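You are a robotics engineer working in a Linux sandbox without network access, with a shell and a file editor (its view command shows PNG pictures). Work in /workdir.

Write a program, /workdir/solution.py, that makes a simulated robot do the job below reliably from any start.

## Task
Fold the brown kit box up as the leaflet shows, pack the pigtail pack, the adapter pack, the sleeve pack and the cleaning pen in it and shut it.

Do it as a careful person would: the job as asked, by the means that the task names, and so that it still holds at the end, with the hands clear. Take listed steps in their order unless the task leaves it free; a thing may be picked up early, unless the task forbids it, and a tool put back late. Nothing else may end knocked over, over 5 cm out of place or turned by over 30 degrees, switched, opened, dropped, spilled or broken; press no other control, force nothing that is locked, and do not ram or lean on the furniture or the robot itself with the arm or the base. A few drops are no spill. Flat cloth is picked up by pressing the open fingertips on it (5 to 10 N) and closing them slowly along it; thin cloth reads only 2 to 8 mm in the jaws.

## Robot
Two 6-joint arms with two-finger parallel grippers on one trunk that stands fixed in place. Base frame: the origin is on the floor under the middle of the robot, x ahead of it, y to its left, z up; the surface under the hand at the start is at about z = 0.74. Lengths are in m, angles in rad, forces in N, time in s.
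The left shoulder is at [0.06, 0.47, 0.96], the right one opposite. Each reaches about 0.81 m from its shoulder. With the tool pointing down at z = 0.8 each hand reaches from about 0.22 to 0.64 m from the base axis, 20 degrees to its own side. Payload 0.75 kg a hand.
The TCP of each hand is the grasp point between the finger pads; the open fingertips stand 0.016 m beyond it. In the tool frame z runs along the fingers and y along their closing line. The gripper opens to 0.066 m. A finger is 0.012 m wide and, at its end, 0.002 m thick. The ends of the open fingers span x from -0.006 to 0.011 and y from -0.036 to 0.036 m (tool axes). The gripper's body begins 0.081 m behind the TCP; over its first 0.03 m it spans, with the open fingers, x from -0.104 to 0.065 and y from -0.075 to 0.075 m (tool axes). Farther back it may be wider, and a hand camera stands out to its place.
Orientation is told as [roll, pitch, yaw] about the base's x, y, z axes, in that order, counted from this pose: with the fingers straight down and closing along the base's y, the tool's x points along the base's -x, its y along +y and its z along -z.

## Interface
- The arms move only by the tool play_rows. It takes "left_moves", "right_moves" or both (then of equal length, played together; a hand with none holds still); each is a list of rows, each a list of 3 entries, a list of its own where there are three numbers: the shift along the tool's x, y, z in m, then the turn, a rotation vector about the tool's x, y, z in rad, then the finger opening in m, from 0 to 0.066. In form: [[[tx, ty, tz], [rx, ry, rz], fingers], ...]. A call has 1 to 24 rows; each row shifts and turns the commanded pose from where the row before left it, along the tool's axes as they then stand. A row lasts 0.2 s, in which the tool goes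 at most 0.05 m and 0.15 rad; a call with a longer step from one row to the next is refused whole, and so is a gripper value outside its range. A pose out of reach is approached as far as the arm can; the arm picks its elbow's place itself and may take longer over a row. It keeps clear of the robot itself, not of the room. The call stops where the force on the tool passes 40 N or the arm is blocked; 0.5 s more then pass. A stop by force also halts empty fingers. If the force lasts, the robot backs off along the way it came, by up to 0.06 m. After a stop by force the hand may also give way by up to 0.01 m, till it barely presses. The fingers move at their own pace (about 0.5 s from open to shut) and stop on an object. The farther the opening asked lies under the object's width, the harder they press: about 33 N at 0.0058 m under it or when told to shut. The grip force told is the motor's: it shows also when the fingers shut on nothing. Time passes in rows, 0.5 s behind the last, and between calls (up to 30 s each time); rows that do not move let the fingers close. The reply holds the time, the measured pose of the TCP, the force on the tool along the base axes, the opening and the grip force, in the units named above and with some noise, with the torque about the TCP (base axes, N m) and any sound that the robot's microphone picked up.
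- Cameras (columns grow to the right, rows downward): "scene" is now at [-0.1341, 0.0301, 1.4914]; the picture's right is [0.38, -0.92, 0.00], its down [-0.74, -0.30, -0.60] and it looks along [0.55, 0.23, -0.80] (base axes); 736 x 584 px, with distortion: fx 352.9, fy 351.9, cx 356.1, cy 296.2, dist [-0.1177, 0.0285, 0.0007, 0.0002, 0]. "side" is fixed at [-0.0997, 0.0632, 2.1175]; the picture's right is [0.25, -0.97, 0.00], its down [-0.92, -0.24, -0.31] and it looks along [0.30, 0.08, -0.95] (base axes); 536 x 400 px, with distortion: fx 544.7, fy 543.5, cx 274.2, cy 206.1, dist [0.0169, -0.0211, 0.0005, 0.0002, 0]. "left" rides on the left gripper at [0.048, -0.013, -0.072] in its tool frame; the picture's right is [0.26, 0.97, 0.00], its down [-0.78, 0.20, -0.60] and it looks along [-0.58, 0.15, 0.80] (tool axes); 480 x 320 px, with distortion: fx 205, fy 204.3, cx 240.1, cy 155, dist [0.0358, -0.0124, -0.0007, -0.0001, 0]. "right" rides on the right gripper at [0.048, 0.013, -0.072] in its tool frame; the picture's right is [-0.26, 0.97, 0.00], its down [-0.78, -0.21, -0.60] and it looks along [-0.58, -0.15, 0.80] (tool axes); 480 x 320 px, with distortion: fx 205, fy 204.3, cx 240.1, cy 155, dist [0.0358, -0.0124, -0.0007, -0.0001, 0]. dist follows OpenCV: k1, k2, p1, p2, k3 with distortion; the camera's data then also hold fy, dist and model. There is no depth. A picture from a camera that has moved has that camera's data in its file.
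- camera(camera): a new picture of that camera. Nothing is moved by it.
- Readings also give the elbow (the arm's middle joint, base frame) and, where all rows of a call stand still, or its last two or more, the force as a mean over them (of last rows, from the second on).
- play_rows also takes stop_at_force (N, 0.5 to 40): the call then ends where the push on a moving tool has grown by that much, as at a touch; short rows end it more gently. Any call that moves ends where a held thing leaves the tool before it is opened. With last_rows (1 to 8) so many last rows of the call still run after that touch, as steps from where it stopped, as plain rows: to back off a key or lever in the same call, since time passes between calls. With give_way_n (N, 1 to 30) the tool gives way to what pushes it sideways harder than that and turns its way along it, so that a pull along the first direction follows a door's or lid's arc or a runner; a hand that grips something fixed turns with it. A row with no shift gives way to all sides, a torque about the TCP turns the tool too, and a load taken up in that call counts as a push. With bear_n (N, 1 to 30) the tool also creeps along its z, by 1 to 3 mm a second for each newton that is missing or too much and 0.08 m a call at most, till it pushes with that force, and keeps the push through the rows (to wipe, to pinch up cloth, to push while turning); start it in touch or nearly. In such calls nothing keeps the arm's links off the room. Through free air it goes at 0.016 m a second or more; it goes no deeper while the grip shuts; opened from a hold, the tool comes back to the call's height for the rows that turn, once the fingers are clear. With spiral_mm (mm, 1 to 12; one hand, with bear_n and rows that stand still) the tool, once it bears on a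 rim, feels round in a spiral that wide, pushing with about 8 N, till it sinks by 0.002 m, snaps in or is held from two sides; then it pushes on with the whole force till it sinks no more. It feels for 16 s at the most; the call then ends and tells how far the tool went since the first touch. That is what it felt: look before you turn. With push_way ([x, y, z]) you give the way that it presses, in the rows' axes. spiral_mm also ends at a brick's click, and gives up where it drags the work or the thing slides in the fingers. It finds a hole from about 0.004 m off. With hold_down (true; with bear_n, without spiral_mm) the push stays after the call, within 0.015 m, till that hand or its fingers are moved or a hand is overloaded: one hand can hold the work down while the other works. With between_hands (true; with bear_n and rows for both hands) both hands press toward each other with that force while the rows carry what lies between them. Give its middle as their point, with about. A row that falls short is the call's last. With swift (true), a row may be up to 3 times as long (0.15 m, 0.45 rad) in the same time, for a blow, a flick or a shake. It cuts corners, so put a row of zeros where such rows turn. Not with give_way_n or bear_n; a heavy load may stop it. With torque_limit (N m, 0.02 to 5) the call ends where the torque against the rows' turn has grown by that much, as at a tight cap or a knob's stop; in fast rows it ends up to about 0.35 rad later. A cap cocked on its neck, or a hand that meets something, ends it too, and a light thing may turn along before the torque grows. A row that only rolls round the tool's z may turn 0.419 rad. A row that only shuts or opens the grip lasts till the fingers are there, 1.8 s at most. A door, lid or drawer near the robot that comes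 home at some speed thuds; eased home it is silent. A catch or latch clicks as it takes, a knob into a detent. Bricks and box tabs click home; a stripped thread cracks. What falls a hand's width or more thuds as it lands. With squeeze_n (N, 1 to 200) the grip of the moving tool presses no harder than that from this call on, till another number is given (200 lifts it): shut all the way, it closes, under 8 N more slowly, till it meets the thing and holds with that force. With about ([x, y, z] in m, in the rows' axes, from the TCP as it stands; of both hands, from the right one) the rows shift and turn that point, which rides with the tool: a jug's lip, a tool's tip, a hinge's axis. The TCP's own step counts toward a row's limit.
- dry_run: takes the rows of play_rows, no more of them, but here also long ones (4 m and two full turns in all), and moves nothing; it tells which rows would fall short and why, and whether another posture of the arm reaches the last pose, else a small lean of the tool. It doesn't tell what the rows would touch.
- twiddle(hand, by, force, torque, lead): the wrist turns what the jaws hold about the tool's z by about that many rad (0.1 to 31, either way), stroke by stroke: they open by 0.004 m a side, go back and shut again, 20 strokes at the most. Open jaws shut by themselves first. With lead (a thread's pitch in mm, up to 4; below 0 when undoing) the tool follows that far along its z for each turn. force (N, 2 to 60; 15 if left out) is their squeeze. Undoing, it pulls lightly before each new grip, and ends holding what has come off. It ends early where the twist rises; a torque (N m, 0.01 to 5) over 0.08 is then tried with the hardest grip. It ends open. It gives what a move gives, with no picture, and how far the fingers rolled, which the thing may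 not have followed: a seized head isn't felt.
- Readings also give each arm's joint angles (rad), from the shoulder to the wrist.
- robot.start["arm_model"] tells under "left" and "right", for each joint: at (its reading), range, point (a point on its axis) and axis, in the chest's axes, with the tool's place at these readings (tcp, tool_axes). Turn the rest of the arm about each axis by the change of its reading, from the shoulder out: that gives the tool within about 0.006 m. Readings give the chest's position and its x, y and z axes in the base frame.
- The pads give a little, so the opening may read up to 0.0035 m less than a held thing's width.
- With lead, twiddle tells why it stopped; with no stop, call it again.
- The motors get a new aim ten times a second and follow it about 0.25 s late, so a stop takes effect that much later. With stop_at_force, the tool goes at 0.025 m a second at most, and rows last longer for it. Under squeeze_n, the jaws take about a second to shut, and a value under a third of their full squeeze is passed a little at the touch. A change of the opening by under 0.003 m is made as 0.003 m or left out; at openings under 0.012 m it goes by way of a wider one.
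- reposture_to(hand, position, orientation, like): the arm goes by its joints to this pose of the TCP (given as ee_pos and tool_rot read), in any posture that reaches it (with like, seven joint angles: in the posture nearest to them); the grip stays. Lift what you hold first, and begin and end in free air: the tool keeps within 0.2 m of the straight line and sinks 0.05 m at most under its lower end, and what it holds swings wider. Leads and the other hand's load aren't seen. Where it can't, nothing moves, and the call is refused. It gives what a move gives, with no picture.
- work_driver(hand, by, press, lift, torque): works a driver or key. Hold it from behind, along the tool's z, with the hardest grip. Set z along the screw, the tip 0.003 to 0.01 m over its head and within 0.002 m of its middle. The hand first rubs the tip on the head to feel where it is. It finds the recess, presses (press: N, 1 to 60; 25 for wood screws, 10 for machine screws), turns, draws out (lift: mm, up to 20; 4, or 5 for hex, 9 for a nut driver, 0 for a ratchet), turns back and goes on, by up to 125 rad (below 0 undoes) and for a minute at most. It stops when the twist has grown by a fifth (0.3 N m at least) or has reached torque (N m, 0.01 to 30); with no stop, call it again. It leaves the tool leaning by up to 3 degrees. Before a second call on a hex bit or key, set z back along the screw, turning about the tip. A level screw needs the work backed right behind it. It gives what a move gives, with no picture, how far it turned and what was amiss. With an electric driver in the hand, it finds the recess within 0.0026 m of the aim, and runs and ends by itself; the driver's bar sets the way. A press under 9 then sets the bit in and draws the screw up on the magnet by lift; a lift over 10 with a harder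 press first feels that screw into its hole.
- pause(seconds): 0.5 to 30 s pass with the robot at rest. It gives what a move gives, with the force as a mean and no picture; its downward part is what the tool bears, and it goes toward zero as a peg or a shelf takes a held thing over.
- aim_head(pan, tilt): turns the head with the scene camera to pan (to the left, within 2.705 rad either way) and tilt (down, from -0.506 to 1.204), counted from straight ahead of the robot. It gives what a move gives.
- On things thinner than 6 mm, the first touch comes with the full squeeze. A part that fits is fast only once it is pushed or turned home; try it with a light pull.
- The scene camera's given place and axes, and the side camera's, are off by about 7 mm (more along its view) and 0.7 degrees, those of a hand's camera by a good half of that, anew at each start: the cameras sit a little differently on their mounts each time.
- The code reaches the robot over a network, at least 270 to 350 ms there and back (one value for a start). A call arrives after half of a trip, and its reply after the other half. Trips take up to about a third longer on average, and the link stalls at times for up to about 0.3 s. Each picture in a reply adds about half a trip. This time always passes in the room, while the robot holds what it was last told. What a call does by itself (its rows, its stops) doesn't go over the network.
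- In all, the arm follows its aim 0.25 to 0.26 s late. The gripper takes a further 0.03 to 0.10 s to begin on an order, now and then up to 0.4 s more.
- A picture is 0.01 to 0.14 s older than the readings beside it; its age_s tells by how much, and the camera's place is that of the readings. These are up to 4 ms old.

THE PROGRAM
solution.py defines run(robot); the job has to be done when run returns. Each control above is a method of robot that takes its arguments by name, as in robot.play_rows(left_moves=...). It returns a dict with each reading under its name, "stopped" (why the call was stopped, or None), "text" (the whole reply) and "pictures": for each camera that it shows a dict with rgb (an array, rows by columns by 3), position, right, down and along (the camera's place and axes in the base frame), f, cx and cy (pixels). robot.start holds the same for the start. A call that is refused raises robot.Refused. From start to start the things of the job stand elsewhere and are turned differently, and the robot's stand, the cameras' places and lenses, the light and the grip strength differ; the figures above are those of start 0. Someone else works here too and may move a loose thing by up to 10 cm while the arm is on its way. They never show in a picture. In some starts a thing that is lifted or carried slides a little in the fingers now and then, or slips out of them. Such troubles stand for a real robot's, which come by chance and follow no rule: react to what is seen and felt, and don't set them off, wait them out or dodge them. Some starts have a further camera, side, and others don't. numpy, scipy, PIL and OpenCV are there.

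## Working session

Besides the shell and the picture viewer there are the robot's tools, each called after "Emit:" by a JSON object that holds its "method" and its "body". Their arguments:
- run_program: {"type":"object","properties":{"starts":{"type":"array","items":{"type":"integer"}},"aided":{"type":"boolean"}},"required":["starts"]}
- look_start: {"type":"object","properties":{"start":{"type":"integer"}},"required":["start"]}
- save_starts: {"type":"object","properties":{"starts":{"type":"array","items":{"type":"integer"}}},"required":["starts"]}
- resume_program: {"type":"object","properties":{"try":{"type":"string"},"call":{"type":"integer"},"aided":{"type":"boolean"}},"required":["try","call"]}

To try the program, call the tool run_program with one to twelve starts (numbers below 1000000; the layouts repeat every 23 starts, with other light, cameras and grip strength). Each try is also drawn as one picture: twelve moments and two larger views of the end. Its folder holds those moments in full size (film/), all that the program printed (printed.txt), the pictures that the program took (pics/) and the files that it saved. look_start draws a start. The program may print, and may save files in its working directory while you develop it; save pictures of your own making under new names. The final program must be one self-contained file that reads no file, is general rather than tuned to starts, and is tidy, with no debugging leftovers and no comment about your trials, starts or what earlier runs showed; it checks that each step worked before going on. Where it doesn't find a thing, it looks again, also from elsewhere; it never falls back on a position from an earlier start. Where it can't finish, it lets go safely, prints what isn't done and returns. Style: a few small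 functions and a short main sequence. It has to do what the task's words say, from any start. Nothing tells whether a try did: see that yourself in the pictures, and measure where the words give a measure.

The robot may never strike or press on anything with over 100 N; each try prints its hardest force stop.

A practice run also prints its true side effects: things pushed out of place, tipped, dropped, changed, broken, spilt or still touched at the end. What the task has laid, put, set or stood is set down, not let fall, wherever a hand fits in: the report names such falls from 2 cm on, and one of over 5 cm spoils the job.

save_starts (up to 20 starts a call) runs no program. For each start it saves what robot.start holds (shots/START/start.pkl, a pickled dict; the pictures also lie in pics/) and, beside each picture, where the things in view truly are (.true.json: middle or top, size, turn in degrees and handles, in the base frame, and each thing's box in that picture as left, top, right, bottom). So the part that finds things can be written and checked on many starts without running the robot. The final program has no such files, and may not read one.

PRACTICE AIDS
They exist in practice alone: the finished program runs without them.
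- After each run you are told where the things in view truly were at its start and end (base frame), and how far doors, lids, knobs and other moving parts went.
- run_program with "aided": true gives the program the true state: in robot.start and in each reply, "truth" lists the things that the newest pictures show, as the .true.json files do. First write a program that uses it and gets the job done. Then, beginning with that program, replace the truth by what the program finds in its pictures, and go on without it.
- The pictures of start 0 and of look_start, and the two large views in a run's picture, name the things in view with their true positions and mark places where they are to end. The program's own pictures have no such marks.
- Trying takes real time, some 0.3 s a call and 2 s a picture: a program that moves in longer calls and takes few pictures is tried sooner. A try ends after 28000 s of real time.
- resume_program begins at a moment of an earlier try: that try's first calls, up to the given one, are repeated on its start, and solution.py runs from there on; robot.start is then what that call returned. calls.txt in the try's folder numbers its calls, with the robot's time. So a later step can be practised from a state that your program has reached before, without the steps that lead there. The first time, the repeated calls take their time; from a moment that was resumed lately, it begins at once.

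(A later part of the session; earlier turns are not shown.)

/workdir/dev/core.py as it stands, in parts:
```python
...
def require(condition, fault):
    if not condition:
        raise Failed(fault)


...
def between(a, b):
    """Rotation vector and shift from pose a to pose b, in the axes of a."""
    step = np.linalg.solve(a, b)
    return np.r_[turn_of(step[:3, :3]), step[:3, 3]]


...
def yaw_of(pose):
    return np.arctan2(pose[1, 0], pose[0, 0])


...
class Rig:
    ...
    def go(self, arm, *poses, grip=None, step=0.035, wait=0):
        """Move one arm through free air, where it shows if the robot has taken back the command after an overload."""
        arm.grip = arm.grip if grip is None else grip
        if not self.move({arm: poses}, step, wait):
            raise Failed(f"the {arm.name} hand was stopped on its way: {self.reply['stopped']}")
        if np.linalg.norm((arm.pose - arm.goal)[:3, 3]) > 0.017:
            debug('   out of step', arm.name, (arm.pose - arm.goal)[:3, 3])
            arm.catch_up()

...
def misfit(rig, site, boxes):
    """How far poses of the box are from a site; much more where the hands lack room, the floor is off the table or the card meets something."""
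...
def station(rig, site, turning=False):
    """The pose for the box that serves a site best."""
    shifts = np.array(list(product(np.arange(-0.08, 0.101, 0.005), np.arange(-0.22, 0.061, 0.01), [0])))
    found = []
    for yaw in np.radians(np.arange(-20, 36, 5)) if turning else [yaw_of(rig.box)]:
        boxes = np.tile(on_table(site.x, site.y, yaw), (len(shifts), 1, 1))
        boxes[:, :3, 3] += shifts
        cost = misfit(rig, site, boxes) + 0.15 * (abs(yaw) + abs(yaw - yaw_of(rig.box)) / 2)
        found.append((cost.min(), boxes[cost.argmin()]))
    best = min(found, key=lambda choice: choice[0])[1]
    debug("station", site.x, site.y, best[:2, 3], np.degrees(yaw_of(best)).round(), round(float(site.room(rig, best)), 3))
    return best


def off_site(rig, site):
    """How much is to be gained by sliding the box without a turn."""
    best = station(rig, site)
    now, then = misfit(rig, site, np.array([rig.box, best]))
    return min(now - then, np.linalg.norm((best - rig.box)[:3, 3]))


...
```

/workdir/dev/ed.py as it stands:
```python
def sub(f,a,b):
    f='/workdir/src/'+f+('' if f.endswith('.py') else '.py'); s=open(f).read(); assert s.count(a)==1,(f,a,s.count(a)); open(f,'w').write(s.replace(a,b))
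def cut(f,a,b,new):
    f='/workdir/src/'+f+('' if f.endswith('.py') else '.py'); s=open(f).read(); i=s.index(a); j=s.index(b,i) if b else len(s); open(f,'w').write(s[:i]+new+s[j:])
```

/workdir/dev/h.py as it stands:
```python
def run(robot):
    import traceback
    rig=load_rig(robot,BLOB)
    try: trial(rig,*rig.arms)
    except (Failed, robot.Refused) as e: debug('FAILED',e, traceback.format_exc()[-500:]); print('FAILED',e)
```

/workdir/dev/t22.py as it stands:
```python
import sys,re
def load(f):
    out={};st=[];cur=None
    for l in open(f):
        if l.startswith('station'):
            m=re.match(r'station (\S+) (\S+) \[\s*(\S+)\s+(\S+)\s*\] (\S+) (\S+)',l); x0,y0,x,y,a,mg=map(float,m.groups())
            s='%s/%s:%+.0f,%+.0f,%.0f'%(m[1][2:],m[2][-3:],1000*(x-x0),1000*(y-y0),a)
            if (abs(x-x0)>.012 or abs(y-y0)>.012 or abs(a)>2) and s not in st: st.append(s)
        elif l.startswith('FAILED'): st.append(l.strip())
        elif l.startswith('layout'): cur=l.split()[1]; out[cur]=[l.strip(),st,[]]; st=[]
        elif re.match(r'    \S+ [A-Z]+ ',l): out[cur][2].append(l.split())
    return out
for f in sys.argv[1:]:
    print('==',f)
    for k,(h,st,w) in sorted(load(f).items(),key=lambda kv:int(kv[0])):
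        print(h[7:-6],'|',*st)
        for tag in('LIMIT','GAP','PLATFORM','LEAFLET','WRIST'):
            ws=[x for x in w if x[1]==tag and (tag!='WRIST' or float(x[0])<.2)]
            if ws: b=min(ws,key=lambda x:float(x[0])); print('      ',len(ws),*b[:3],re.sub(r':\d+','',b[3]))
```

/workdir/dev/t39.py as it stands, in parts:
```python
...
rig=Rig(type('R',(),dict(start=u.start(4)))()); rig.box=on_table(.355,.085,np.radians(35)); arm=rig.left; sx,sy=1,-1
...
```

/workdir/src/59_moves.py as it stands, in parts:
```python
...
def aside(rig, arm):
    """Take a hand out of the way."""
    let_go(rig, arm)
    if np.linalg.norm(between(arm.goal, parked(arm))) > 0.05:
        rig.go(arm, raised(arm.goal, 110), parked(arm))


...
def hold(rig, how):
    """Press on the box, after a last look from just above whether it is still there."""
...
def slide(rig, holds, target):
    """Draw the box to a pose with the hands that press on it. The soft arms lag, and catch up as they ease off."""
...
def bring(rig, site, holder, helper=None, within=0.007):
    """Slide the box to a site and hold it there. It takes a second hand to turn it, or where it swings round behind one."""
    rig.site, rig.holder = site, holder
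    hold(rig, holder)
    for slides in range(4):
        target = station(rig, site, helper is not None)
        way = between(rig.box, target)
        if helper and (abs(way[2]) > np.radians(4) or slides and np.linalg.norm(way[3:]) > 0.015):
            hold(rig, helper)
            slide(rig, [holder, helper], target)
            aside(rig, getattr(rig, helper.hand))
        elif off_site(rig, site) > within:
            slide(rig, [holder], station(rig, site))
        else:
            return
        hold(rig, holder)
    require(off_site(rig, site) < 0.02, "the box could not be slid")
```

```bash
cd /workdir/dev; python3 - <<'E'
from ed import *
sub('20_arm','[:3, 3]) > 0.017:','[:3, 3]) > 0.03:')
sub('58_room','''+ 0.15 * (abs(yaw) + abs(yaw - yaw_of(rig.box)) / 2)
''','''+ 0.15 * (abs(yaw) + abs(yaw - yaw_of(rig.box)) / 2) + 0.6 * max(yaw - np.pi / 6, 0)
''')
E
cd ..; ./mk.py; python3 dev/fake.py 4 -v | grep "lag\|layout\|FAILED\|LEAF\|LIMIT\|GAP\|PLAT"
```

```text
   lag right [0. 0. 0.] [0.27  0.175] 32.0
   lag right [0. 0. 0.] [0.28  0.115] 30.0
   lag left [0. 0. 0.] [0.28  0.115] 30.0
   lag left [0. 0. 0.] [0.394 0.035] 30.0
   lag right [0. 0. 0.] [0.34  0.075] 30.0
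   lag right [0. 0. 0.] [0.345 0.095] 35.0
   lag left [0. 0. 0.] [0.345 0.095] 35.0
   lag right [0. 0. 0.] [0.42  0.015] 30.0
   lag left [0. 0. 0.] [0.42  0.015] 30.0
   lag right [0. 0. 0.] [0.32  0.085] 30.0
   lag left [0. 0. 0.] [0.38 0.  ] 20.0
   lag right [0. 0. 0.] [0.38 0.  ] 20.0
   lag left [0. 0. 0.] [0.325 0.04 ] 20.0
   lag left [0. 0. 0.] [ 0.445 -0.11 ] 20.0
   lag left [0. 0. 0.] [ 0.425 -0.08 ] 10.0
   lag right [0. 0. 0.] [ 0.425 -0.08 ] 10.0
   lag left [0. 0. 0.] [ 0.468 -0.135] 20.0
   lag right [0. 0. 0.] [ 0.468 -0.135] 20.0
   lag right [0. 0. 0.] [ 0.43 -0.07] 20.0
layout 4 about 1138 s cleR sleR pigL adaR sleR cleR (19 s)
    0.001 LEAFLET l push_over:1266<pushed:1280<fold:1289<fold_wing:1783
```

```bash
cd /workdir/dev; python3 - <<'E'
from ed import *
cut('58_room','def off_site(',None,'''def off_site(rig, site, turning=False):
    """How much better the box could lie for a site, counted at most as the way that it would have to go."""
    best = station(rig, site, turning)
    (now, then), way = misfit(rig, site, np.array([rig.box, best])), between(rig.box, best)
    return min(now - then, np.linalg.norm(way[3:]) + 0.3 * abs(way[2]))
''')
cut('59_moves','    hold(rig, holder)\n    for slides',None,'''    for slides in range(5):
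        hold(rig, holder)
        target, unturned = station(rig, site, helper is not None), station(rig, site)
        off, apart = min(off_site(rig, site, helper is not None), off_site(rig, site)), between(unturned, target)
        askew = abs(apart[2]) > np.radians(4)
        if slides == 4 or off <= within and not askew:
            return require(off < 0.02, "the box could not be slid")
        if helper and (askew or np.linalg.norm(apart[3:]) > 0.02 or slides and off > 0.015):
            hold(rig, helper)
            slide(rig, [holder, helper], target)
            aside(rig, getattr(rig, helper.hand))
        else:
            slide(rig, [holder], unturned)
''')
E
cd ..; tail -22 src/59_moves.py; ./mk.py; python3 dev/fake.py 4 -v | grep "lag\|layout\|FAILED\|LEAF\|LIMIT\|GAP\|PLAT";  (python3 dev/fake.py 0 1 2 3 5 6 7 8 9 10 11 > /tmp/f1.txt & python3 dev/fake.py 12 13 14 15 16 17 18 19 20 21 22 > /tmp/f2.txt; wait); cat /tmp/f1.txt /tmp/f2.txt > /tmp/f.txt; python3 dev/t22.py /tmp/f.txt | cut -c1-90
```

```text
    for arm in paths:
        debug('   lag', arm.name, (1000 * (fingertips(arm.goal) - fingertips(arm.pose))).round(), target[:2, 3], np.degrees(yaw_of(target)).round())
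        let_go(rig, arm)
    rig.box = target


def bring(rig, site, holder, helper=None, within=0.007):
    """Slide the box to a site and hold it there. It takes a second hand to turn it, or where it swings round behind one."""
    rig.site, rig.holder = site, holder
    for slides in range(5):
        hold(rig, holder)
        target, unturned = station(rig, site, helper is not None), station(rig, site)
        off, apart = min(off_site(rig, site, helper is not None), off_site(rig, site)), between(unturned, target)
        askew = abs(apart[2]) > np.radians(4)
        if slides == 4 or off <= within and not askew:
            return require(off < 0.02, "the box could not be slid")
        if helper and (askew or np.linalg.norm(apart[3:]) > 0.02 or slides and off > 0.015):
            hold(rig, helper)
            slide(rig, [holder, helper], target)
            aside(rig, getattr(rig, helper.hand))
        else:
            slide(rig, [holder], unturned)
   lag right [0. 0. 0.] [0.28  0.115] 30.0
   lag left [0. 0. 0.] [0.28  0.115] 30.0
   lag left [0. 0. 0.] [0.394 0.035] 30.0
   lag right [0. 0. 0.] [0.34  0.075] 30.0
   lag right [0. 0. 0.] [0.345 0.095] 35.0
   lag left [0. 0. 0.] [0.345 0.095] 35.0
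   lag right [0. 0. 0.] [0.42  0.015] 30.0
   lag left [0. 0. 0.] [0.42  0.015] 30.0
   lag right [0. 0. 0.] [0.32  0.085] 30.0
   lag left [0. 0. 0.] [0.38 0.  ] 20.0
   lag right [0. 0. 0.] [0.38 0.  ] 20.0
   lag left [0. 0. 0.] [0.325 0.04 ] 20.0
   lag left [0. 0. 0.] [ 0.445 -0.11 ] 20.0
   lag left [0. 0. 0.] [ 0.425 -0.08 ] 10.0
   lag right [0. 0. 0.] [ 0.425 -0.08 ] 10.0
   lag left [0. 0. 0.] [ 0.468 -0.135] 20.0
   lag right [0. 0. 0.] [ 0.468 -0.135] 20.0
   lag right [0. 0. 0.] [ 0.43 -0.07] 20.0
layout 4 about 1123 s cleR sleR pigL adaR sleR cleR (20 s)
    0.001 LEAFLET l push_over:1265<pushed:1279<fold:1288<fold_wing:1782
== /tmp/f.txt
0 about 872 s pigR sleR cleR adaR cleR pigR sleR  |
1 about 828 s cleR adaR sleR cleR pigR  |
       3 0.128 WRIST r press<hold<bring<place_blank
2 about 831 s sleR cleR sleR adaR pigR  |
3 about 807 s cleR sleR adaR pigR  |
5 about 808 s cleR pigR adaR sleR  |
6 about 878 s adaR sleR draw-pig pigR cleR sleL adaR  |
7 about 821 s cleR sleR pigR cleR adaR  |
8 about 831 s adaR adaR cleR pigR sleR  |
9 about 825 s adaR draw-cle cleR pigR sleR  |
10 about 866 s cleR draw-ada draw-ada adaR pigR cleR sleR  |
11 about 799 s adaR cleR pigR sleR  |
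       3 0.158 WRIST r press<hold<bring<place_blank
12 about 898 s pigR pigR adaR cleR sleR  | 399/195:-20,-20,5 399/195:-30,-30,10
13 about 881 s draw-pig draw-pig pigR cleR pigR sleR adaR cleR  | 399/195:+5,-130,5
14 about 805 s pigR sleR adaR cleR  |
15 about 871 s cleR sleR draw-pig pigR sleR adaR cleR  |
16 about 830 s draw-cle cleR pigR adaR sleR  | 399/195:-30,-30,30
17 about 834 s cleR adaR cleR sleR pigR  |
18 about 850 s adaR sleR sleR pigR cleR adaR  |
19 about 810 s adaR cleR pigR sleR  |
20 about 905 s adaR cleR sleR cleR adaR pigR  |
21 about 865 s pigR adaR cleR sleR  | 399/195:-10,+30,0
22 about 889 s draw-pig pigR sleR adaR adaR pigR sleR cleR  |
```

Emit:
{"method": "run_program", "body": {"starts": [303,326,349,372,219,197,200,205]}}

```text
start 303: the program ran to its end; ended at 1934 s after 912 calls; force stops 1, the hardest at 56 N; side effects: none; picture: runs/127_start303/film.png
truly, at the start (base frame, m): brown kit box middle [0.272, 0.097, 0.741], turned 32.0 degrees; pigtail pack middle [0.601, 0.156, 0.75], turned 158.0 degrees; brown kit box inside top [0.271, 0.099, 0.743], turned 32.0 degrees; adapter pack middle [0.544, -0.006, 0.751], turned 178.0 degrees; sleeve pack middle [0.568, -0.161, 0.749], turned 116.0 degrees; cleaning pen middle [0.45, -0.175, 0.749], turned -73.0 degrees; brown kit box right side middle [0.372, 0.16, 0.741], turned to 0.0 degrees (shut 90.0, open 0.0); brown kit box right back ear middle [0.309, 0.259, 0.741], turned to 0.0 degrees (shut 90.0, open 0.0); leaflet middle [0.424, 0.419, 0.873], turned -36.0 degrees; brown kit box right front ear middle [0.434, 0.06, 0.741], turned to -0.0 degrees (shut 90.0, open 0.0); brown kit box back wall middle [0.209, 0.197, 0.741], turned to -0.0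 degrees (shut 90.0, open 0.0); brown kit box right lid wing middle [0.238, 0.353, 0.741], turned to 0.0 degrees (shut 90.0, open 0.0); brown kit box front wall middle [0.335, -0.003, 0.741], turned to -0.0 degrees (shut 90.0, open 0.0); brown kit box inner wall middle [0.366, -0.053, 0.741], turned to -0.0 degrees (shut 90.0, open 0.0); brown kit box left front ear middle [0.234, -0.065, 0.741], turned to -0.0 degrees (shut 90.0, open 0.0); brown kit box wall top middle [0.35, -0.028, 0.741], turned to -0.0 degrees (shut 90.0, open 0.0)
truly, at the end (base frame, m): brown kit box middle [0.439, -0.069, 0.741], turned 21.0 degrees; pigtail pack middle [0.409, -0.101, 0.753], turned 111.0 degrees; brown kit box inside top [0.439, -0.067, 0.743], turned 21.0 degrees; adapter pack middle [0.388, -0.031, 0.754], turned -68.0 degrees; sleeve pack middle [0.493, -0.083, 0.752], turned 111.0 degrees; cleaning pen middle [0.444, -0.047, 0.752], turned -70.0 degrees; leaflet middle [0.433, 0.431, 0.873], turned -35.0 degrees; brown kit box left front ear middle [0.413, -0.174, 0.768], turned to 89.6 degrees (shut 90.0, open 0.0); brown kit box wall top middle [0.471, -0.151, 0.795], turned to 82.2 degrees (shut 90.0, open 0.0); brown kit box left side middle [0.354, -0.102, 0.768], turned to 89.3 degrees (shut 90.0, open 0.0); brown kit box left lid wing middle [0.358, -0.096, 0.774], turned to 94.1 degrees (shut 90.0, open 0.0); brown kit box lid flap middle [0.468, -0.144, 0.773], turned to 87.5 degrees (shut 90.0, open 0.0); brown kit box front wall middle [0.472, -0.154, 0.768], turned to 89.5 degrees (shut 90.0, open 0.0); brown kit box inner wall middle [0.47, -0.148, 0.769], turned to 97.0 degrees (shut 90.0, open 0.0); brown kit box lid middle [0.437, -0.062, 0.795],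 turned to 92.3 degrees (shut 90.0, open 0.0)
truly, parts that move: brown kit box right side turns from 90 (shut) to 0 (open) degrees: 0 at the start, 0 to 135.5 on the way, 89.3 at the end; brown kit box right back ear turns from 90 (shut) to 0 (open) degrees: 0 at the start, -1.9 to 170.3 on the way, 89.7 at the end; brown kit box right front ear turns from 90 (shut) to 0 (open) degrees: -0 at the start, -1.9 to 124.2 on the way, 89.6 at the end; brown kit box back wall turns from 90 (shut) to 0 (open) degrees: -0 at the start, -0.7 to 90.4 on the way, 87.6 at the end; brown kit box right lid wing turns from 90 (shut) to 0 (open) degrees: 0 at the start, -0.2 to 172 on the way, 93.7 at the end; brown kit box front wall turns from 90 (shut) to 0 (open) degrees: -0 at the start, -0.6 to 98.9 on the way, 89.5 at the end; brown kit box inner wall turns from 90 (shut) to 0 (open) degrees: -0 at the start, -0 to 119.1 on the way, 97 at the end; brown kit box left front ear turns from 90 (shut) to 0 (open) degrees: -0 at the start, -7.9 to 122.9 on the way, 89.6 at the end
Could not lock the front wall: the front wall does not stay up.
Could not fold the near wing: the left hand was stopped: None.
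Could not fold the near wing: the left hand was stopped: None.
done

start 326: the program ran to its end; ended at 553 s after 255 calls; force stops 0; side effects: none; picture: runs/127_start326/film.png
truly, at the start (base frame, m): brown kit box middle [0.272, 0.097, 0.741], turned 32.0 degrees; pigtail pack middle [0.601, 0.156, 0.75], turned 158.0 degrees; brown kit box inside top [0.271, 0.099, 0.743], turned 32.0 degrees; adapter pack middle [0.544, -0.006, 0.751], turned 178.0 degrees; sleeve pack middle [0.568, -0.161, 0.749], turned 116.0 degrees; cleaning pen middle [0.45, -0.175, 0.749], turned -73.0 degrees; brown kit box right side middle [0.372, 0.16, 0.741], turned to 0.0 degrees (shut 90.0, open 0.0); brown kit box right back ear middle [0.309, 0.259, 0.741], turned to 0.0 degrees (shut 90.0, open 0.0); brown kit box back wall middle [0.209, 0.197, 0.741], turned to -0.0 degrees (shut 90.0, open 0.0); brown kit box right front ear middle [0.434, 0.06, 0.741], turned to -0.0 degrees (shut 90.0, open 0.0); brown kit box front wall middle [0.335, -0.003, 0.741], turned to -0.0 degrees (shut 90.0, open 0.0); brown kit box wall top middle [0.35, -0.028, 0.741], turned to -0.0 degrees (shut 90.0, open 0.0); brown kit box inner wall middle [0.366, -0.053, 0.741], turned to -0.0 degrees (shut 90.0, open 0.0); brown kit box left side middle [0.172, 0.034, 0.741], turned to 0.0 degrees (shut 90.0, open 0.0); brown kit box left front ear middle [0.234, -0.065, 0.741], turned to -0.0 degrees (shut 90.0, open 0.0); leaflet middle [0.424, 0.419, 0.873], turned -36.0 degrees
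truly, at the end (base frame, m): brown kit box middle [0.349, 0.057, 0.742], turned 30.0 degrees; pigtail pack middle [0.601, 0.156, 0.75], turned 158.0 degrees; brown kit box inside top [0.348, 0.058, 0.743], turned 30.0 degrees; adapter pack middle [0.472, -0.199, 0.751], turned -167.0 degrees; sleeve pack middle [0.568, -0.161, 0.749], turned 116.0 degrees; cleaning pen middle [0.537, -0.263, 0.749], turned -136.0 degrees; brown kit box left front ear middle [0.32, -0.095, 0.767], turned to -0.7 degrees (shut 90.0, open 0.0); brown kit box left side middle [0.262, 0.007, 0.767], turned to 71.3 degrees (shut 90.0, open 0.0); brown kit box front wall middle [0.408, -0.046, 0.742], turned to -0.0 degrees (shut 90.0, open 0.0); brown kit box wall top middle [0.423, -0.072, 0.742], turned to -0.0 degrees (shut 90.0, open 0.0); brown kit box inner wall middle [0.437, -0.097, 0.741], turned to 0.0 degrees (shut 90.0, open 0.0); brown kit box left back ear middle [0.203, 0.108, 0.767], turned to -0.7 degrees (shut 90.0, open 0.0); brown kit box right front ear middle [0.495, 0.005, 0.766], turned to -0.9 degrees (shut 90.0, open 0.0); brown kit box right side middle [0.436, 0.107, 0.767], turned to 70.5 degrees (shut 90.0, open 0.0); brown kit box back wall middle [0.289, 0.159, 0.741], turned to 0.0 degrees (shut 90.0, open 0.0); brown kit box right back ear middle [0.377, 0.209, 0.766], turned to -0.9 degrees (shut 90.0, open 0.0)
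truly, parts that move: brown kit box right side turns from 90 (shut) to 0 (open) degrees: 0 at the start, 0 to 136.5 on the way, 70.5 at the end; brown kit box right back ear turns from 90 (shut) to 0 (open) degrees: 0 at the start, -3.3 to 0 on the way, -0.9 at the end; brown kit box back wall turns from 90 (shut) to 0 (open) degrees: -0 at the start, -0 to 0.1 on the way, 0 at the end; brown kit box right front ear turns from 90 (shut) to 0 (open) degrees: -0 at the start, -3.3 to -0 on the way, -0.9 at the end; brown kit box front wall turns from 90 (shut) to 0 (open) degrees: -0 at the start, -0 to -0 on the way, -0 at the end; brown kit box wall top turns from 90 (shut) to 0 (open) degrees: -0 at the start, -0.1 to -0 on the way, -0 at the end; brown kit box inner wall turns from 90 (shut) to 0 (open) degrees: -0 at the start, -0 to 0.1 on the way, 0 at the end; brown kit box left side turns from 90 (shut) to 0 (open) degrees: 0 at the start, 0 to 138.3 on the way, 71.3 at the end
Could not fold the ears in: the left hand does not reach [ 0.282 -0.083  0.773].
Could not fold the ears in: the left hand does not reach [ 0.282 -0.083  0.867].
Could not fold the ears in: the left hand does not reach [ 0.282 -0.083  0.867].
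Could not fold the ears in: the left hand does not reach [ 0.282 -0.083  0.867].
NOT DONE fold_ears

start 349: the program ran to its end; ended at 1937 s after 915 calls; force stops 1, the hardest at 40 N; side effects: none; picture: runs/127_start349/film.png
truly, at the start (base frame, m): brown kit box middle [0.272, 0.097, 0.741], turned 32.0 degrees; pigtail pack middle [0.601, 0.156, 0.75], turned 158.0 degrees; brown kit box inside top [0.271, 0.099, 0.743], turned 32.0 degrees; adapter pack middle [0.544, -0.007, 0.751], turned 178.0 degrees; sleeve pack middle [0.568, -0.162, 0.749], turned 116.0 degrees; cleaning pen middle [0.45, -0.175, 0.749], turned -73.0 degrees; brown kit box inner wall middle [0.366, -0.053, 0.741], turned to -0.0 degrees (shut 90.0, open 0.0); brown kit box wall top middle [0.35, -0.028, 0.741], turned to -0.0 degrees (shut 90.0, open 0.0); brown kit box right side middle [0.372, 0.16, 0.741], turned to 0.0 degrees (shut 90.0, open 0.0); brown kit box front wall middle [0.335, -0.003, 0.741], turned to -0.0 degrees (shut 90.0, open 0.0); brown kit box left front ear middle [0.234, -0.065, 0.741], turned to -0.0 degrees (shut 90.0, open 0.0); brown kit box right back ear middle [0.309, 0.259, 0.741], turned to 0.0 degrees (shut 90.0, open 0.0); brown kit box back wall middle [0.209, 0.197, 0.741], turned to -0.0 degrees (shut 90.0, open 0.0); brown kit box right front ear middle [0.434, 0.06, 0.741], turned to -0.0 degrees (shut 90.0, open 0.0); brown kit box left side middle [0.172, 0.034, 0.741], turned to 0.0 degrees (shut 90.0, open 0.0); leaflet middle [0.424, 0.419, 0.873], turned -36.0 degrees
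truly, at the end (base frame, m): brown kit box middle [0.411, -0.085, 0.741], turned 17.0 degrees; pigtail pack middle [0.377, -0.111, 0.753], turned 107.0 degrees; brown kit box inside top [0.411, -0.083, 0.743], turned 17.0 degrees; adapter pack middle [0.365, -0.044, 0.754], turned -74.0 degrees; sleeve pack middle [0.461, -0.102, 0.752], turned 105.0 degrees; cleaning pen middle [0.415, -0.068, 0.752], turned -75.0 degrees; leaflet middle [0.433, 0.428, 0.873], turned -37.0 degrees; brown kit box left front ear middle [0.377, -0.187, 0.768], turned to 89.6 degrees (shut 90.0, open 0.0); brown kit box wall top middle [0.436, -0.17, 0.794], turned to 91.1 degrees (shut 90.0, open 0.0); brown kit box front wall middle [0.437, -0.173, 0.768], turned to 89.5 degrees (shut 90.0, open 0.0); brown kit box left side middle [0.323, -0.111, 0.768], turned to 89.4 degrees (shut 90.0, open 0.0); brown kit box left lid wing middle [0.328, -0.106, 0.773], turned to 93.8 degrees (shut 90.0, open 0.0); brown kit box inner wall middle [0.435, -0.166, 0.768], turned to 88.1 degrees (shut 90.0, open 0.0); brown kit box lid flap middle [0.434, -0.162, 0.77], turned to 86.7 degrees (shut 90.0, open 0.0); brown kit box lid middle [0.409, -0.078, 0.793], turned to 93.0 degrees (shut 90.0, open 0.0); brown kit box right front ear middle [0.496, -0.152, 0.768], turned to 89.6 degrees (shut 90.0, open 0.0)
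truly, parts that move: brown kit box inner wall turns from 90 (shut) to 0 (open) degrees: -0 at the start, -0 to 110.4 on the way, 88.1 at the end; brown kit box wall top turns from 90 (shut) to 0 (open) degrees: -0 at the start, -0.2 to 112.5 on the way, 91.1 at the end; brown kit box right side turns from 90 (shut) to 0 (open) degrees: 0 at the start, 0 to 135.2 on the way, 89.4 at the end; brown kit box front wall turns from 90 (shut) to 0 (open) degrees: -0 at the start, -0.9 to 97.3 on the way, 89.5 at the end; brown kit box left front ear turns from 90 (shut) to 0 (open) degrees: -0 at the start, -3.6 to 125.3 on the way, 89.6 at the end; brown kit box right back ear turns from 90 (shut) to 0 (open) degrees: 0 at the start, -1.4 to 172 on the way, 89.5 at the end; brown kit box back wall turns from 90 (shut) to 0 (open) degrees: -0 at the start, -3.2 to 90.4 on the way, 87.7 at the end; brown kit box right front ear turns from 90 (shut) to 0 (open) degrees: -0 at the start, -1.4 to 126.5 on the way, 89.6 at the end
Could not make room: the left hand does not reach [0.544 0.003 0.761].
Could not make room: the left hand does not reach [0.542 0.    0.761].
done

start 372: the program ran to its end; ended at 1756 s after 856 calls; force stops 2, the hardest at 42 N; side effects: none; picture: runs/127_start372/film.png
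truly, at the start (base frame, m): brown kit box middle [0.272, 0.097, 0.741], turned 32.0 degrees; pigtail pack middle [0.601, 0.156, 0.75], turned 158.0 degrees; brown kit box inside top [0.271, 0.099, 0.743], turned 32.0 degrees; adapter pack middle [0.544, -0.006, 0.751], turned 178.0 degrees; sleeve pack middle [0.568, -0.161, 0.749], turned 116.0 degrees; cleaning pen middle [0.45, -0.175, 0.749], turned -73.0 degrees; brown kit box inner wall middle [0.366, -0.053, 0.741], turned to -0.0 degrees (shut 90.0, open 0.0); brown kit box wall top middle [0.35, -0.028, 0.741], turned to -0.0 degrees (shut 90.0, open 0.0); brown kit box left front ear middle [0.234, -0.065, 0.741], turned to -0.0 degrees (shut 90.0, open 0.0); brown kit box front wall middle [0.335, -0.003, 0.741], turned to -0.0 degrees (shut 90.0, open 0.0); brown kit box right side middle [0.372, 0.16, 0.741], turned to 0.0 degrees (shut 90.0, open 0.0); brown kit box right front ear middle [0.434, 0.06, 0.741], turned to -0.0 degrees (shut 90.0, open 0.0); brown kit box right back ear middle [0.309, 0.259, 0.741], turned to 0.0 degrees (shut 90.0, open 0.0); brown kit box back wall middle [0.209, 0.197, 0.741], turned to -0.0 degrees (shut 90.0, open 0.0); brown kit box left side middle [0.172, 0.034, 0.741], turned to 0.0 degrees (shut 90.0, open 0.0); leaflet middle [0.424, 0.419, 0.873], turned -36.0 degrees
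truly, at the end (base frame, m): brown kit box middle [0.461, -0.144, 0.741], turned 22.0 degrees; pigtail pack middle [0.434, -0.179, 0.753], turned 111.0 degrees; brown kit box inside top [0.46, -0.143, 0.743], turned 22.0 degrees; adapter pack middle [0.412, -0.115, 0.754], turned -69.0 degrees; sleeve pack middle [0.513, -0.159, 0.752], turned -70.0 degrees; cleaning pen middle [0.462, -0.123, 0.752], turned -70.0 degrees; leaflet middle [0.427, 0.422, 0.873], turned -37.0 degrees; brown kit box left front ear middle [0.436, -0.25, 0.768], turned to 89.6 degrees (shut 90.0, open 0.0); brown kit box left side middle [0.376, -0.179, 0.768], turned to 89.5 degrees (shut 90.0, open 0.0); brown kit box lid flap middle [0.338, 0.162, 0.76], turned to 55.8 degrees (shut 90.0, open 0.0); brown kit box wall top middle [0.494, -0.227, 0.794], turned to 92.5 degrees (shut 90.0, open 0.0); brown kit box front wall middle [0.495, -0.23, 0.768], turned to 89.5 degrees (shut 90.0, open 0.0); brown kit box inner wall middle [0.493, -0.223, 0.768], turned to 86.8 degrees (shut 90.0, open 0.0); brown kit box left back ear middle [0.37, -0.084, 0.768], turned to 87.0 degrees (shut 90.0, open 0.0); brown kit box right lid wing middle [0.453, 0.105, 0.762], turned to 93.8 degrees (shut 90.0, open 0.0)
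truly, parts that move: brown kit box inner wall turns from 90 (shut) to 0 (open) degrees: -0 at the start, -0.9 to 110.5 on the way, 86.8 at the end; brown kit box wall top turns from 90 (shut) to 0 (open) degrees: -0 at the start, -0.2 to 113.2 on the way, 92.5 at the end; brown kit box left front ear turns from 90 (shut) to 0 (open) degrees: -0 at the start, -7.5 to 121.1 on the way, 89.6 at the end; brown kit box front wall turns from 90 (shut) to 0 (open) degrees: -0 at the start, -0.7 to 97.7 on the way, 89.5 at the end; brown kit box right side turns from 90 (shut) to 0 (open) degrees: 0 at the start, 0 to 135.5 on the way, 89.5 at the end; brown kit box right front ear turns from 90 (shut) to 0 (open) degrees: -0 at the start, -1.6 to 124.7 on the way, 89.6 at the end; brown kit box right back ear turns from 90 (shut) to 0 (open) degrees: 0 at the start, -1.5 to 171.7 on the way, 89.3 at the end; brown kit box back wall turns from 90 (shut) to 0 (open) degrees: -0 at the start, -0 to 0.2 on the way, -0 at the end
Could not raise the far side: the right hand was stopped on its way: stopped in row 1 (right hand): the force on the tool passed its limit at 40 N (the readings are from after the stop) (hand on the other arm); the commanded pose is now the measured one.
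Could not fold the near wing: the left hand was stopped: None.
Could not fold the near wing: the left hand was stopped: None.
Could not fold the near wing: the left hand was stopped: None.
Could not fold the near wing: the left hand was stopped: None.
NOT DONE near_wing

start 219: the program ran to its end; ended at 1408 s after 693 calls; force stops 1, the hardest at 40 N; side effects: none; picture: runs/127_start219/film.png
truly, at the start (base frame, m): brown kit box middle [0.375, 0.16, 0.741], turned 11.0 degrees; pigtail pack middle [0.317, -0.119, 0.75], turned 172.0 degrees; brown kit box inside top [0.375, 0.162, 0.743], turned 11.0 degrees; adapter pack middle [0.568, -0.152, 0.751], turned 118.0 degrees; sleeve pack middle [0.394, -0.238, 0.749], turned 94.0 degrees; cleaning pen middle [0.237, -0.176, 0.749], turned -106.0 degrees; brown kit box inner wall middle [0.41, -0.014, 0.741], turned to -0.0 degrees (shut 90.0, open 0.0); brown kit box wall top middle [0.404, 0.015, 0.741], turned to -0.0 degrees (shut 90.0, open 0.0); brown kit box front wall middle [0.398, 0.044, 0.741], turned to -0.0 degrees (shut 90.0, open 0.0); brown kit box left front ear middle [0.282, 0.021, 0.741], turned to -0.0 degrees (shut 90.0, open 0.0); brown kit box left side middle [0.259, 0.137, 0.741], turned to 0.0 degrees (shut 90.0, open 0.0); brown kit box back wall middle [0.352, 0.276, 0.741], turned to -0.0 degrees (shut 90.0, open 0.0); brown kit box left back ear middle [0.236, 0.252, 0.741], turned to 0.0 degrees (shut 90.0, open 0.0); brown kit box right front ear middle [0.514, 0.068, 0.741], turned to -0.0 degrees (shut 90.0, open 0.0); brown kit box right side middle [0.491, 0.183, 0.741], turned to 0.0 degrees (shut 90.0, open 0.0); brown kit box right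 back ear middle [0.468, 0.298, 0.741], turned to 0.0 degrees (shut 90.0, open 0.0)
truly, at the end (base frame, m): brown kit box middle [0.377, -0.102, 0.741], turned 0.0 degrees; pigtail pack middle [0.34, -0.129, 0.753], turned 90.0 degrees; brown kit box inside top [0.377, -0.1, 0.743], turned 0.0 degrees; adapter pack middle [0.34, -0.055, 0.754], turned 90.0 degrees; sleeve pack middle [0.421, -0.135, 0.752], turned 88.0 degrees; cleaning pen middle [0.386, -0.062, 0.752], turned 90.0 degrees; brown kit box wall top middle [0.377, -0.19, 0.795], turned to 88.3 degrees (shut 90.0, open 0.0); brown kit box left front ear middle [0.315, -0.19, 0.768], turned to 89.6 degrees (shut 90.0, open 0.0); brown kit box front wall middle [0.377, -0.194, 0.768], turned to 89.5 degrees (shut 90.0, open 0.0); brown kit box lid flap middle [0.377, -0.182, 0.772], turned to 87.3 degrees (shut 90.0, open 0.0); brown kit box inner wall middle [0.377, -0.187, 0.769], turned to 91.0 degrees (shut 90.0, open 0.0); brown kit box right front ear middle [0.44, -0.19, 0.768], turned to 89.6 degrees (shut 90.0, open 0.0); brown kit box left lid wing middle [0.292, -0.098, 0.774], turned to 93.8 degrees (shut 90.0, open 0.0); brown kit box left side middle [0.285, -0.102, 0.768], turned to 89.3 degrees (shut 90.0, open 0.0); brown kit box lid middle [0.377, -0.095, 0.794], turned to 92.4 degrees (shut 90.0, open 0.0)
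truly, parts that move: brown kit box inner wall turns from 90 (shut) to 0 (open) degrees: -0 at the start, -0.3 to 110.5 on the way, 91 at the end; brown kit box wall top turns from 90 (shut) to 0 (open) degrees: -0 at the start, -0.3 to 94.9 on the way, 88.3 at the end; brown kit box front wall turns from 90 (shut) to 0 (open) degrees: -0 at the start, -0.1 to 93.5 on the way, 89.5 at the end; brown kit box left front ear turns from 90 (shut) to 0 (open) degrees: -0 at the start, -8.7 to 113.7 on the way, 89.6 at the end; brown kit box left side turns from 90 (shut) to 0 (open) degrees: 0 at the start, 0 to 139.6 on the way, 89.3 at the end; brown kit box back wall turns from 90 (shut) to 0 (open) degrees: -0 at the start, -0.9 to 90.4 on the way, 87.6 at the end; brown kit box left back ear turns from 90 (shut) to 0 (open) degrees: 0 at the start, -8.7 to 167.7 on the way, 89.5 at the end; brown kit box right front ear turns from 90 (shut) to 0 (open) degrees: -0 at the start, -0.3 to 119.7 on the way, 89.6 at the end
done

start 197: the program ran to its end; ended at 1492 s after 739 calls; force stops 2, the hardest at 40 N; side effects: none; picture: runs/127_start197/film.png
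truly, at the start (base frame, m): brown kit box middle [0.249, 0.192, 0.741], turned -2.0 degrees; pigtail pack middle [0.479, 0.066, 0.75], turned 141.0 degrees; brown kit box inside top [0.249, 0.194, 0.743], turned -2.0 degrees; adapter pack middle [0.409, -0.168, 0.751], turned 13.0 degrees; sleeve pack middle [0.269, -0.157, 0.749], turned -69.0 degrees; cleaning pen middle [0.368, -0.037, 0.749], turned -175.0 degrees; brown kit box inner wall middle [0.242, 0.015, 0.741], turned to -0.0 degrees (shut 90.0, open 0.0); brown kit box right front ear middle [0.362, 0.07, 0.741], turned to -0.0 degrees (shut 90.0, open 0.0); brown kit box right back ear middle [0.372, 0.305, 0.741], turned to 0.0 degrees (shut 90.0, open 0.0); brown kit box wall top middle [0.243, 0.044, 0.741], turned to -0.0 degrees (shut 90.0, open 0.0); brown kit box front wall middle [0.244, 0.074, 0.741], turned to -0.0 degrees (shut 90.0, open 0.0); brown kit box right lid wing middle [0.367, 0.422, 0.741], turned to 0.0 degrees (shut 90.0, open 0.0); brown kit box right side middle [0.367, 0.187, 0.741], turned to 0.0 degrees (shut 90.0, open 0.0); leaflet middle [0.667, 0.137, 0.873], turned -91.0 degrees; brown kit box back wall middle [0.254, 0.31, 0.741], turned to -0.0 degrees (shut 90.0, open 0.0); brown kit box lid middle [0.259, 0.423, 0.741], turned to 0.0 degrees (shut 90.0, open 0.0)
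truly, at the end (base frame, m): brown kit box middle [0.376, -0.102, 0.741], turned 0.0 degrees; pigtail pack middle [0.34, -0.129, 0.753], turned 88.0 degrees; brown kit box inside top [0.376, -0.1, 0.743], turned 0.0 degrees; adapter pack middle [0.343, -0.056, 0.754], turned 88.0 degrees; sleeve pack middle [0.421, -0.136, 0.752], turned -91.0 degrees; cleaning pen middle [0.386, -0.064, 0.752], turned 90.0 degrees; brown kit box wall top middle [0.375, -0.19, 0.795], turned to 85.2 degrees (shut 90.0, open 0.0); brown kit box left front ear middle [0.313, -0.19, 0.768], turned to 89.6 degrees (shut 90.0, open 0.0); brown kit box front wall middle [0.375, -0.194, 0.768], turned to 89.5 degrees (shut 90.0, open 0.0); brown kit box inner wall middle [0.375, -0.186, 0.769], turned to 94.0 degrees (shut 90.0, open 0.0); brown kit box lid flap middle [0.375, -0.182, 0.769], turned to 86.4 degrees (shut 90.0, open 0.0); brown kit box right front ear middle [0.438, -0.19, 0.768], turned to 89.6 degrees (shut 90.0, open 0.0); brown kit box left side middle [0.284, -0.102, 0.768], turned to 89.4 degrees (shut 90.0, open 0.0); brown kit box left lid wing middle [0.29, -0.098, 0.772], turned to 93.9 degrees (shut 90.0, open 0.0); brown kit box lid middle [0.376, -0.095, 0.793], turned to 93.4 degrees (shut 90.0, open 0.0)
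truly, parts that move: brown kit box inner wall turns from 90 (shut) to 0 (open) degrees: -0 at the start, -0.1 to 108.7 on the way, 94 at the end; brown kit box right front ear turns from 90 (shut) to 0 (open) degrees: -0 at the start, -1.4 to 120.8 on the way, 89.6 at the end; brown kit box right back ear turns from 90 (shut) to 0 (open) degrees: 0 at the start, -1.4 to 171.6 on the way, 89.7 at the end; brown kit box wall top turns from 90 (shut) to 0 (open) degrees: -0 at the start, -0.1 to 94.8 on the way, 85.2 at the end; brown kit box front wall turns from 90 (shut) to 0 (open) degrees: -0 at the start, -0.1 to 94.6 on the way, 89.5 at the end; brown kit box right lid wing turns from 90 (shut) to 0 (open) degrees: 0 at the start, 0 to 172 on the way, 94.3 at the end; brown kit box right side turns from 90 (shut) to 0 (open) degrees: 0 at the start, 0 to 134.9 on the way, 89.4 at the end; brown kit box back wall turns from 90 (shut) to 0 (open) degrees: -0 at the start, -1.5 to 90.5 on the way, 87.7 at the end
done

start 200: the program ran to its end; ended at 1648 s after 815 calls; force stops 0; side effects: none; picture: runs/127_start200/film.png
truly, at the start (base frame, m): brown kit box middle [0.315, 0.001, 0.741], turned 33.0 degrees; pigtail pack middle [0.495, -0.264, 0.75], turned -128.0 degrees; brown kit box inside top [0.314, 0.002, 0.743], turned 33.0 degrees; adapter pack middle [0.395, -0.274, 0.751], turned 164.0 degrees; sleeve pack middle [0.306, -0.285, 0.749], turned 156.0 degrees; cleaning pen middle [0.225, -0.226, 0.749], turned -98.0 degrees; brown kit box left side middle [0.215, -0.063, 0.741], turned to 0.0 degrees (shut 90.0, open 0.0); brown kit box back wall middle [0.251, 0.1, 0.741], turned to -0.0 degrees (shut 90.0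, open 0.0); brown kit box front wall middle [0.379, -0.099, 0.741], turned to -0.0 degrees (shut 90.0, open 0.0); brown kit box right side middle [0.414, 0.064, 0.741], turned to 0.0 degrees (shut 90.0, open 0.0); brown kit box left back ear middle [0.152, 0.036, 0.741], turned to 0.0 degrees (shut 90.0, open 0.0); brown kit box wall top middle [0.395, -0.124, 0.741], turned to -0.0 degrees (shut 90.0, open 0.0); brown kit box left front ear middle [0.279, -0.162, 0.741], turned to -0.0 degrees (shut 90.0, open 0.0); brown kit box right back ear middle [0.351, 0.163, 0.741], turned to 0.0 degrees (shut 90.0, open 0.0); brown kit box right front ear middle [0.478, -0.035, 0.741], turned to -0.0 degrees (shut 90.0, open 0.0); brown kit box inner wall middle [0.411, -0.149, 0.741], turned to -0.0 degrees (shut 90.0, open 0.0)
truly, at the end (base frame, m): brown kit box middle [0.375, -0.102, 0.741], turned -1.0 degrees; pigtail pack middle [0.341, -0.128, 0.753], turned -91.0 degrees; brown kit box inside top [0.375, -0.1, 0.743], turned -1.0 degrees; adapter pack middle [0.339, -0.053, 0.754], turned 90.0 degrees; sleeve pack middle [0.419, -0.132, 0.752], turned 88.0 degrees; cleaning pen middle [0.389, -0.066, 0.752], turned 88.0 degrees; brown kit box wall top middle [0.374, -0.19, 0.794], turned to 91.1 degrees (shut 90.0, open 0.0); brown kit box left front ear middle [0.312, -0.189, 0.768], turned to 89.6 degrees (shut 90.0, open 0.0); brown kit box front wall middle [0.374, -0.193, 0.768], turned to 89.5 degrees (shut 90.0, open 0.0); brown kit box lid flap middle [0.374, -0.182, 0.771], turned to 87.0 degrees (shut 90.0, open 0.0); brown kit box inner wall middle [0.374, -0.186, 0.768], turned to 88.1 degrees (shut 90.0, open 0.0); brown kit box right front ear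 middle [0.437, -0.191, 0.768], turned to 89.6 degrees (shut 90.0, open 0.0); brown kit box left lid wing middle [0.29, -0.097, 0.773], turned to 93.9 degrees (shut 90.0, open 0.0); brown kit box lid middle [0.375, -0.094, 0.794], turned to 92.7 degrees (shut 90.0, open 0.0); brown kit box left side middle [0.283, -0.1, 0.768], turned to 89.4 degrees (shut 90.0, open 0.0)
truly, parts that move: brown kit box left side turns from 90 (shut) to 0 (open) degrees: 0 at the start, 0 to 138.9 on the way, 89.4 at the end; brown kit box back wall turns from 90 (shut) to 0 (open) degrees: -0 at the start, -1.9 to 90.5 on the way, 87.7 at the end; brown kit box front wall turns from 90 (shut) to 0 (open) degrees: -0 at the start, -0.4 to 94 on the way, 89.5 at the end; brown kit box right side turns from 90 (shut) to 0 (open) degrees: 0 at the start, 0 to 136 on the way, 89.4 at the end; brown kit box left back ear turns from 90 (shut) to 0 (open) degrees: 0 at the start, -7 to 172 on the way, 89.5 at the end; brown kit box wall top turns from 90 (shut) to 0 (open) degrees: -0 at the start, -0.1 to 113.6 on the way, 91.1 at the end; brown kit box left front ear turns from 90 (shut) to 0 (open) degrees: -0 at the start, -7 to 116.2 on the way, 89.6 at the end; brown kit box right back ear turns from 90 (shut) to 0 (open) degrees: 0 at the start, -2.7 to 172 on the way, 89.5 at the end
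done

start 205: the program ran to its end; ended at 772 s after 392 calls; force stops 2, the hardest at 40 N; side effects: none; picture: runs/127_start205/film.png
truly, at the start (base frame, m): brown kit box middle [0.351, 0.104, 0.741], turned 30.0 degrees; pigtail pack middle [0.627, -0.14, 0.75], turned -125.0 degrees; brown kit box inside top [0.35, 0.106, 0.743], turned 30.0 degrees; adapter pack middle [0.491, -0.155, 0.751], turned -27.0 degrees; sleeve pack middle [0.238, -0.246, 0.749], turned 4.0 degrees; cleaning pen middle [0.375, -0.203, 0.749], turned 151.0 degrees; brown kit box left front ear middle [0.308, -0.056, 0.741], turned to -0.0 degrees (shut 90.0, open 0.0); brown kit box left side middle [0.249, 0.045, 0.741], turned to 0.0 degrees (shut 90.0, open 0.0); brown kit box front wall middle [0.41, 0.002, 0.741], turned to -0.0 degrees (shut 90.0, open 0.0); brown kit box inner wall middle [0.44, -0.049, 0.741], turned to -0.0 degrees (shut 90.0, open 0.0); brown kit box back wall middle [0.292, 0.207, 0.741], turned to -0.0 degrees (shut 90.0, open 0.0); brown kit box right side middle [0.453, 0.164, 0.741], turned to 0.0 degrees (shut 90.0, open 0.0); brown kit box wall top middle [0.425, -0.024, 0.741], turned to -0.0 degrees (shut 90.0, open 0.0); brown kit box left back ear middle [0.19, 0.147, 0.741], turned to 0.0 degrees (shut 90.0, open 0.0); brown kit box right front ear middle [0.512, 0.062, 0.741], turned to -0.0 degrees (shut 90.0, open 0.0); brown kit box right back ear middle [0.394, 0.265, 0.741], turned to 0.0 degrees (shut 90.0, open 0.0)
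truly, at the end (base frame, m): brown kit box middle [0.342, 0.061, 0.742], turned 1.0 degrees; pigtail pack middle [0.716, -0.131, 0.75], turned -127.0 degrees; brown kit box inside top [0.342, 0.063, 0.743], turned 1.0 degrees; adapter pack middle [0.491, -0.155, 0.751], turned -27.0 degrees; sleeve pack middle [0.238, -0.246, 0.749], turned 4.0 degrees; cleaning pen middle [0.375, -0.203, 0.749], turned 151.0 degrees; brown kit box left lid wing middle [0.229, 0.294, 0.742], turned to 0.1 degrees (shut 90.0, open 0.0); brown kit box lid flap middle [0.335, 0.401, 0.742], turned to 0.1 degrees (shut 90.0, open 0.0); brown kit box lid middle [0.337, 0.293, 0.741], turned to 0.0 degrees (shut 90.0, open 0.0); brown kit box left back ear middle [0.277, 0.151, 0.769], turned to 85.2 degrees (shut 90.0, open 0.0); brown kit box right lid wing middle [0.445, 0.298, 0.742], turned to 0.1 degrees (shut 90.0, open 0.0); brown kit box back wall middle [0.339, 0.18, 0.742], turned to -0.0 degrees (shut 90.0, open 0.0); brown kit box right back ear middle [0.403, 0.151, 0.769], turned to 88.8 degrees (shut 90.0, open 0.0); brown kit box left side middle [0.25, 0.059, 0.768], turned to 88.9 degrees (shut 90.0, open 0.0); brown kit box wall top middle [0.344, -0.027, 0.795], turned to 83.8 degrees (shut 90.0, open 0.0)
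truly, parts that move: brown kit box left front ear turns from 90 (shut) to 0 (open) degrees: -0 at the start, -7.6 to 117.1 on the way, 89.6 at the end; brown kit box left side turns from 90 (shut) to 0 (open) degrees: 0 at the start, 0 to 139 on the way, 88.9 at the end; brown kit box front wall turns from 90 (shut) to 0 (open) degrees: -0 at the start, -0.2 to 91.1 on the way, 89.5 at the end; brown kit box inner wall turns from 90 (shut) to 0 (open) degrees: -0 at the start, -0 to 109.3 on the way, 95.4 at the end; brown kit box back wall turns from 90 (shut) to 0 (open) degrees: -0 at the start, -0.8 to 0.2 on the way, -0 at the end; brown kit box right side turns from 90 (shut) to 0 (open) degrees: 0 at the start, 0 to 132.8 on the way, 88.9 at the end; brown kit box wall top turns from 90 (shut) to 0 (open) degrees: -0 at the start, -1.5 to 89.5 on the way, 83.8 at the end; brown kit box left back ear turns from 90 (shut) to 0 (open) degrees: 0 at the start, -7.6 to 165.8 on the way, 85.2 at the end
Could not pack the items: the pigtail pack is out of reach.
Could not pack the items: the pigtail pack is out of reach.
Could not pack the items: the pigtail pack is out of reach.
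Could not pack the items: the pigtail pack is out of reach.
NOT DONE pack
```

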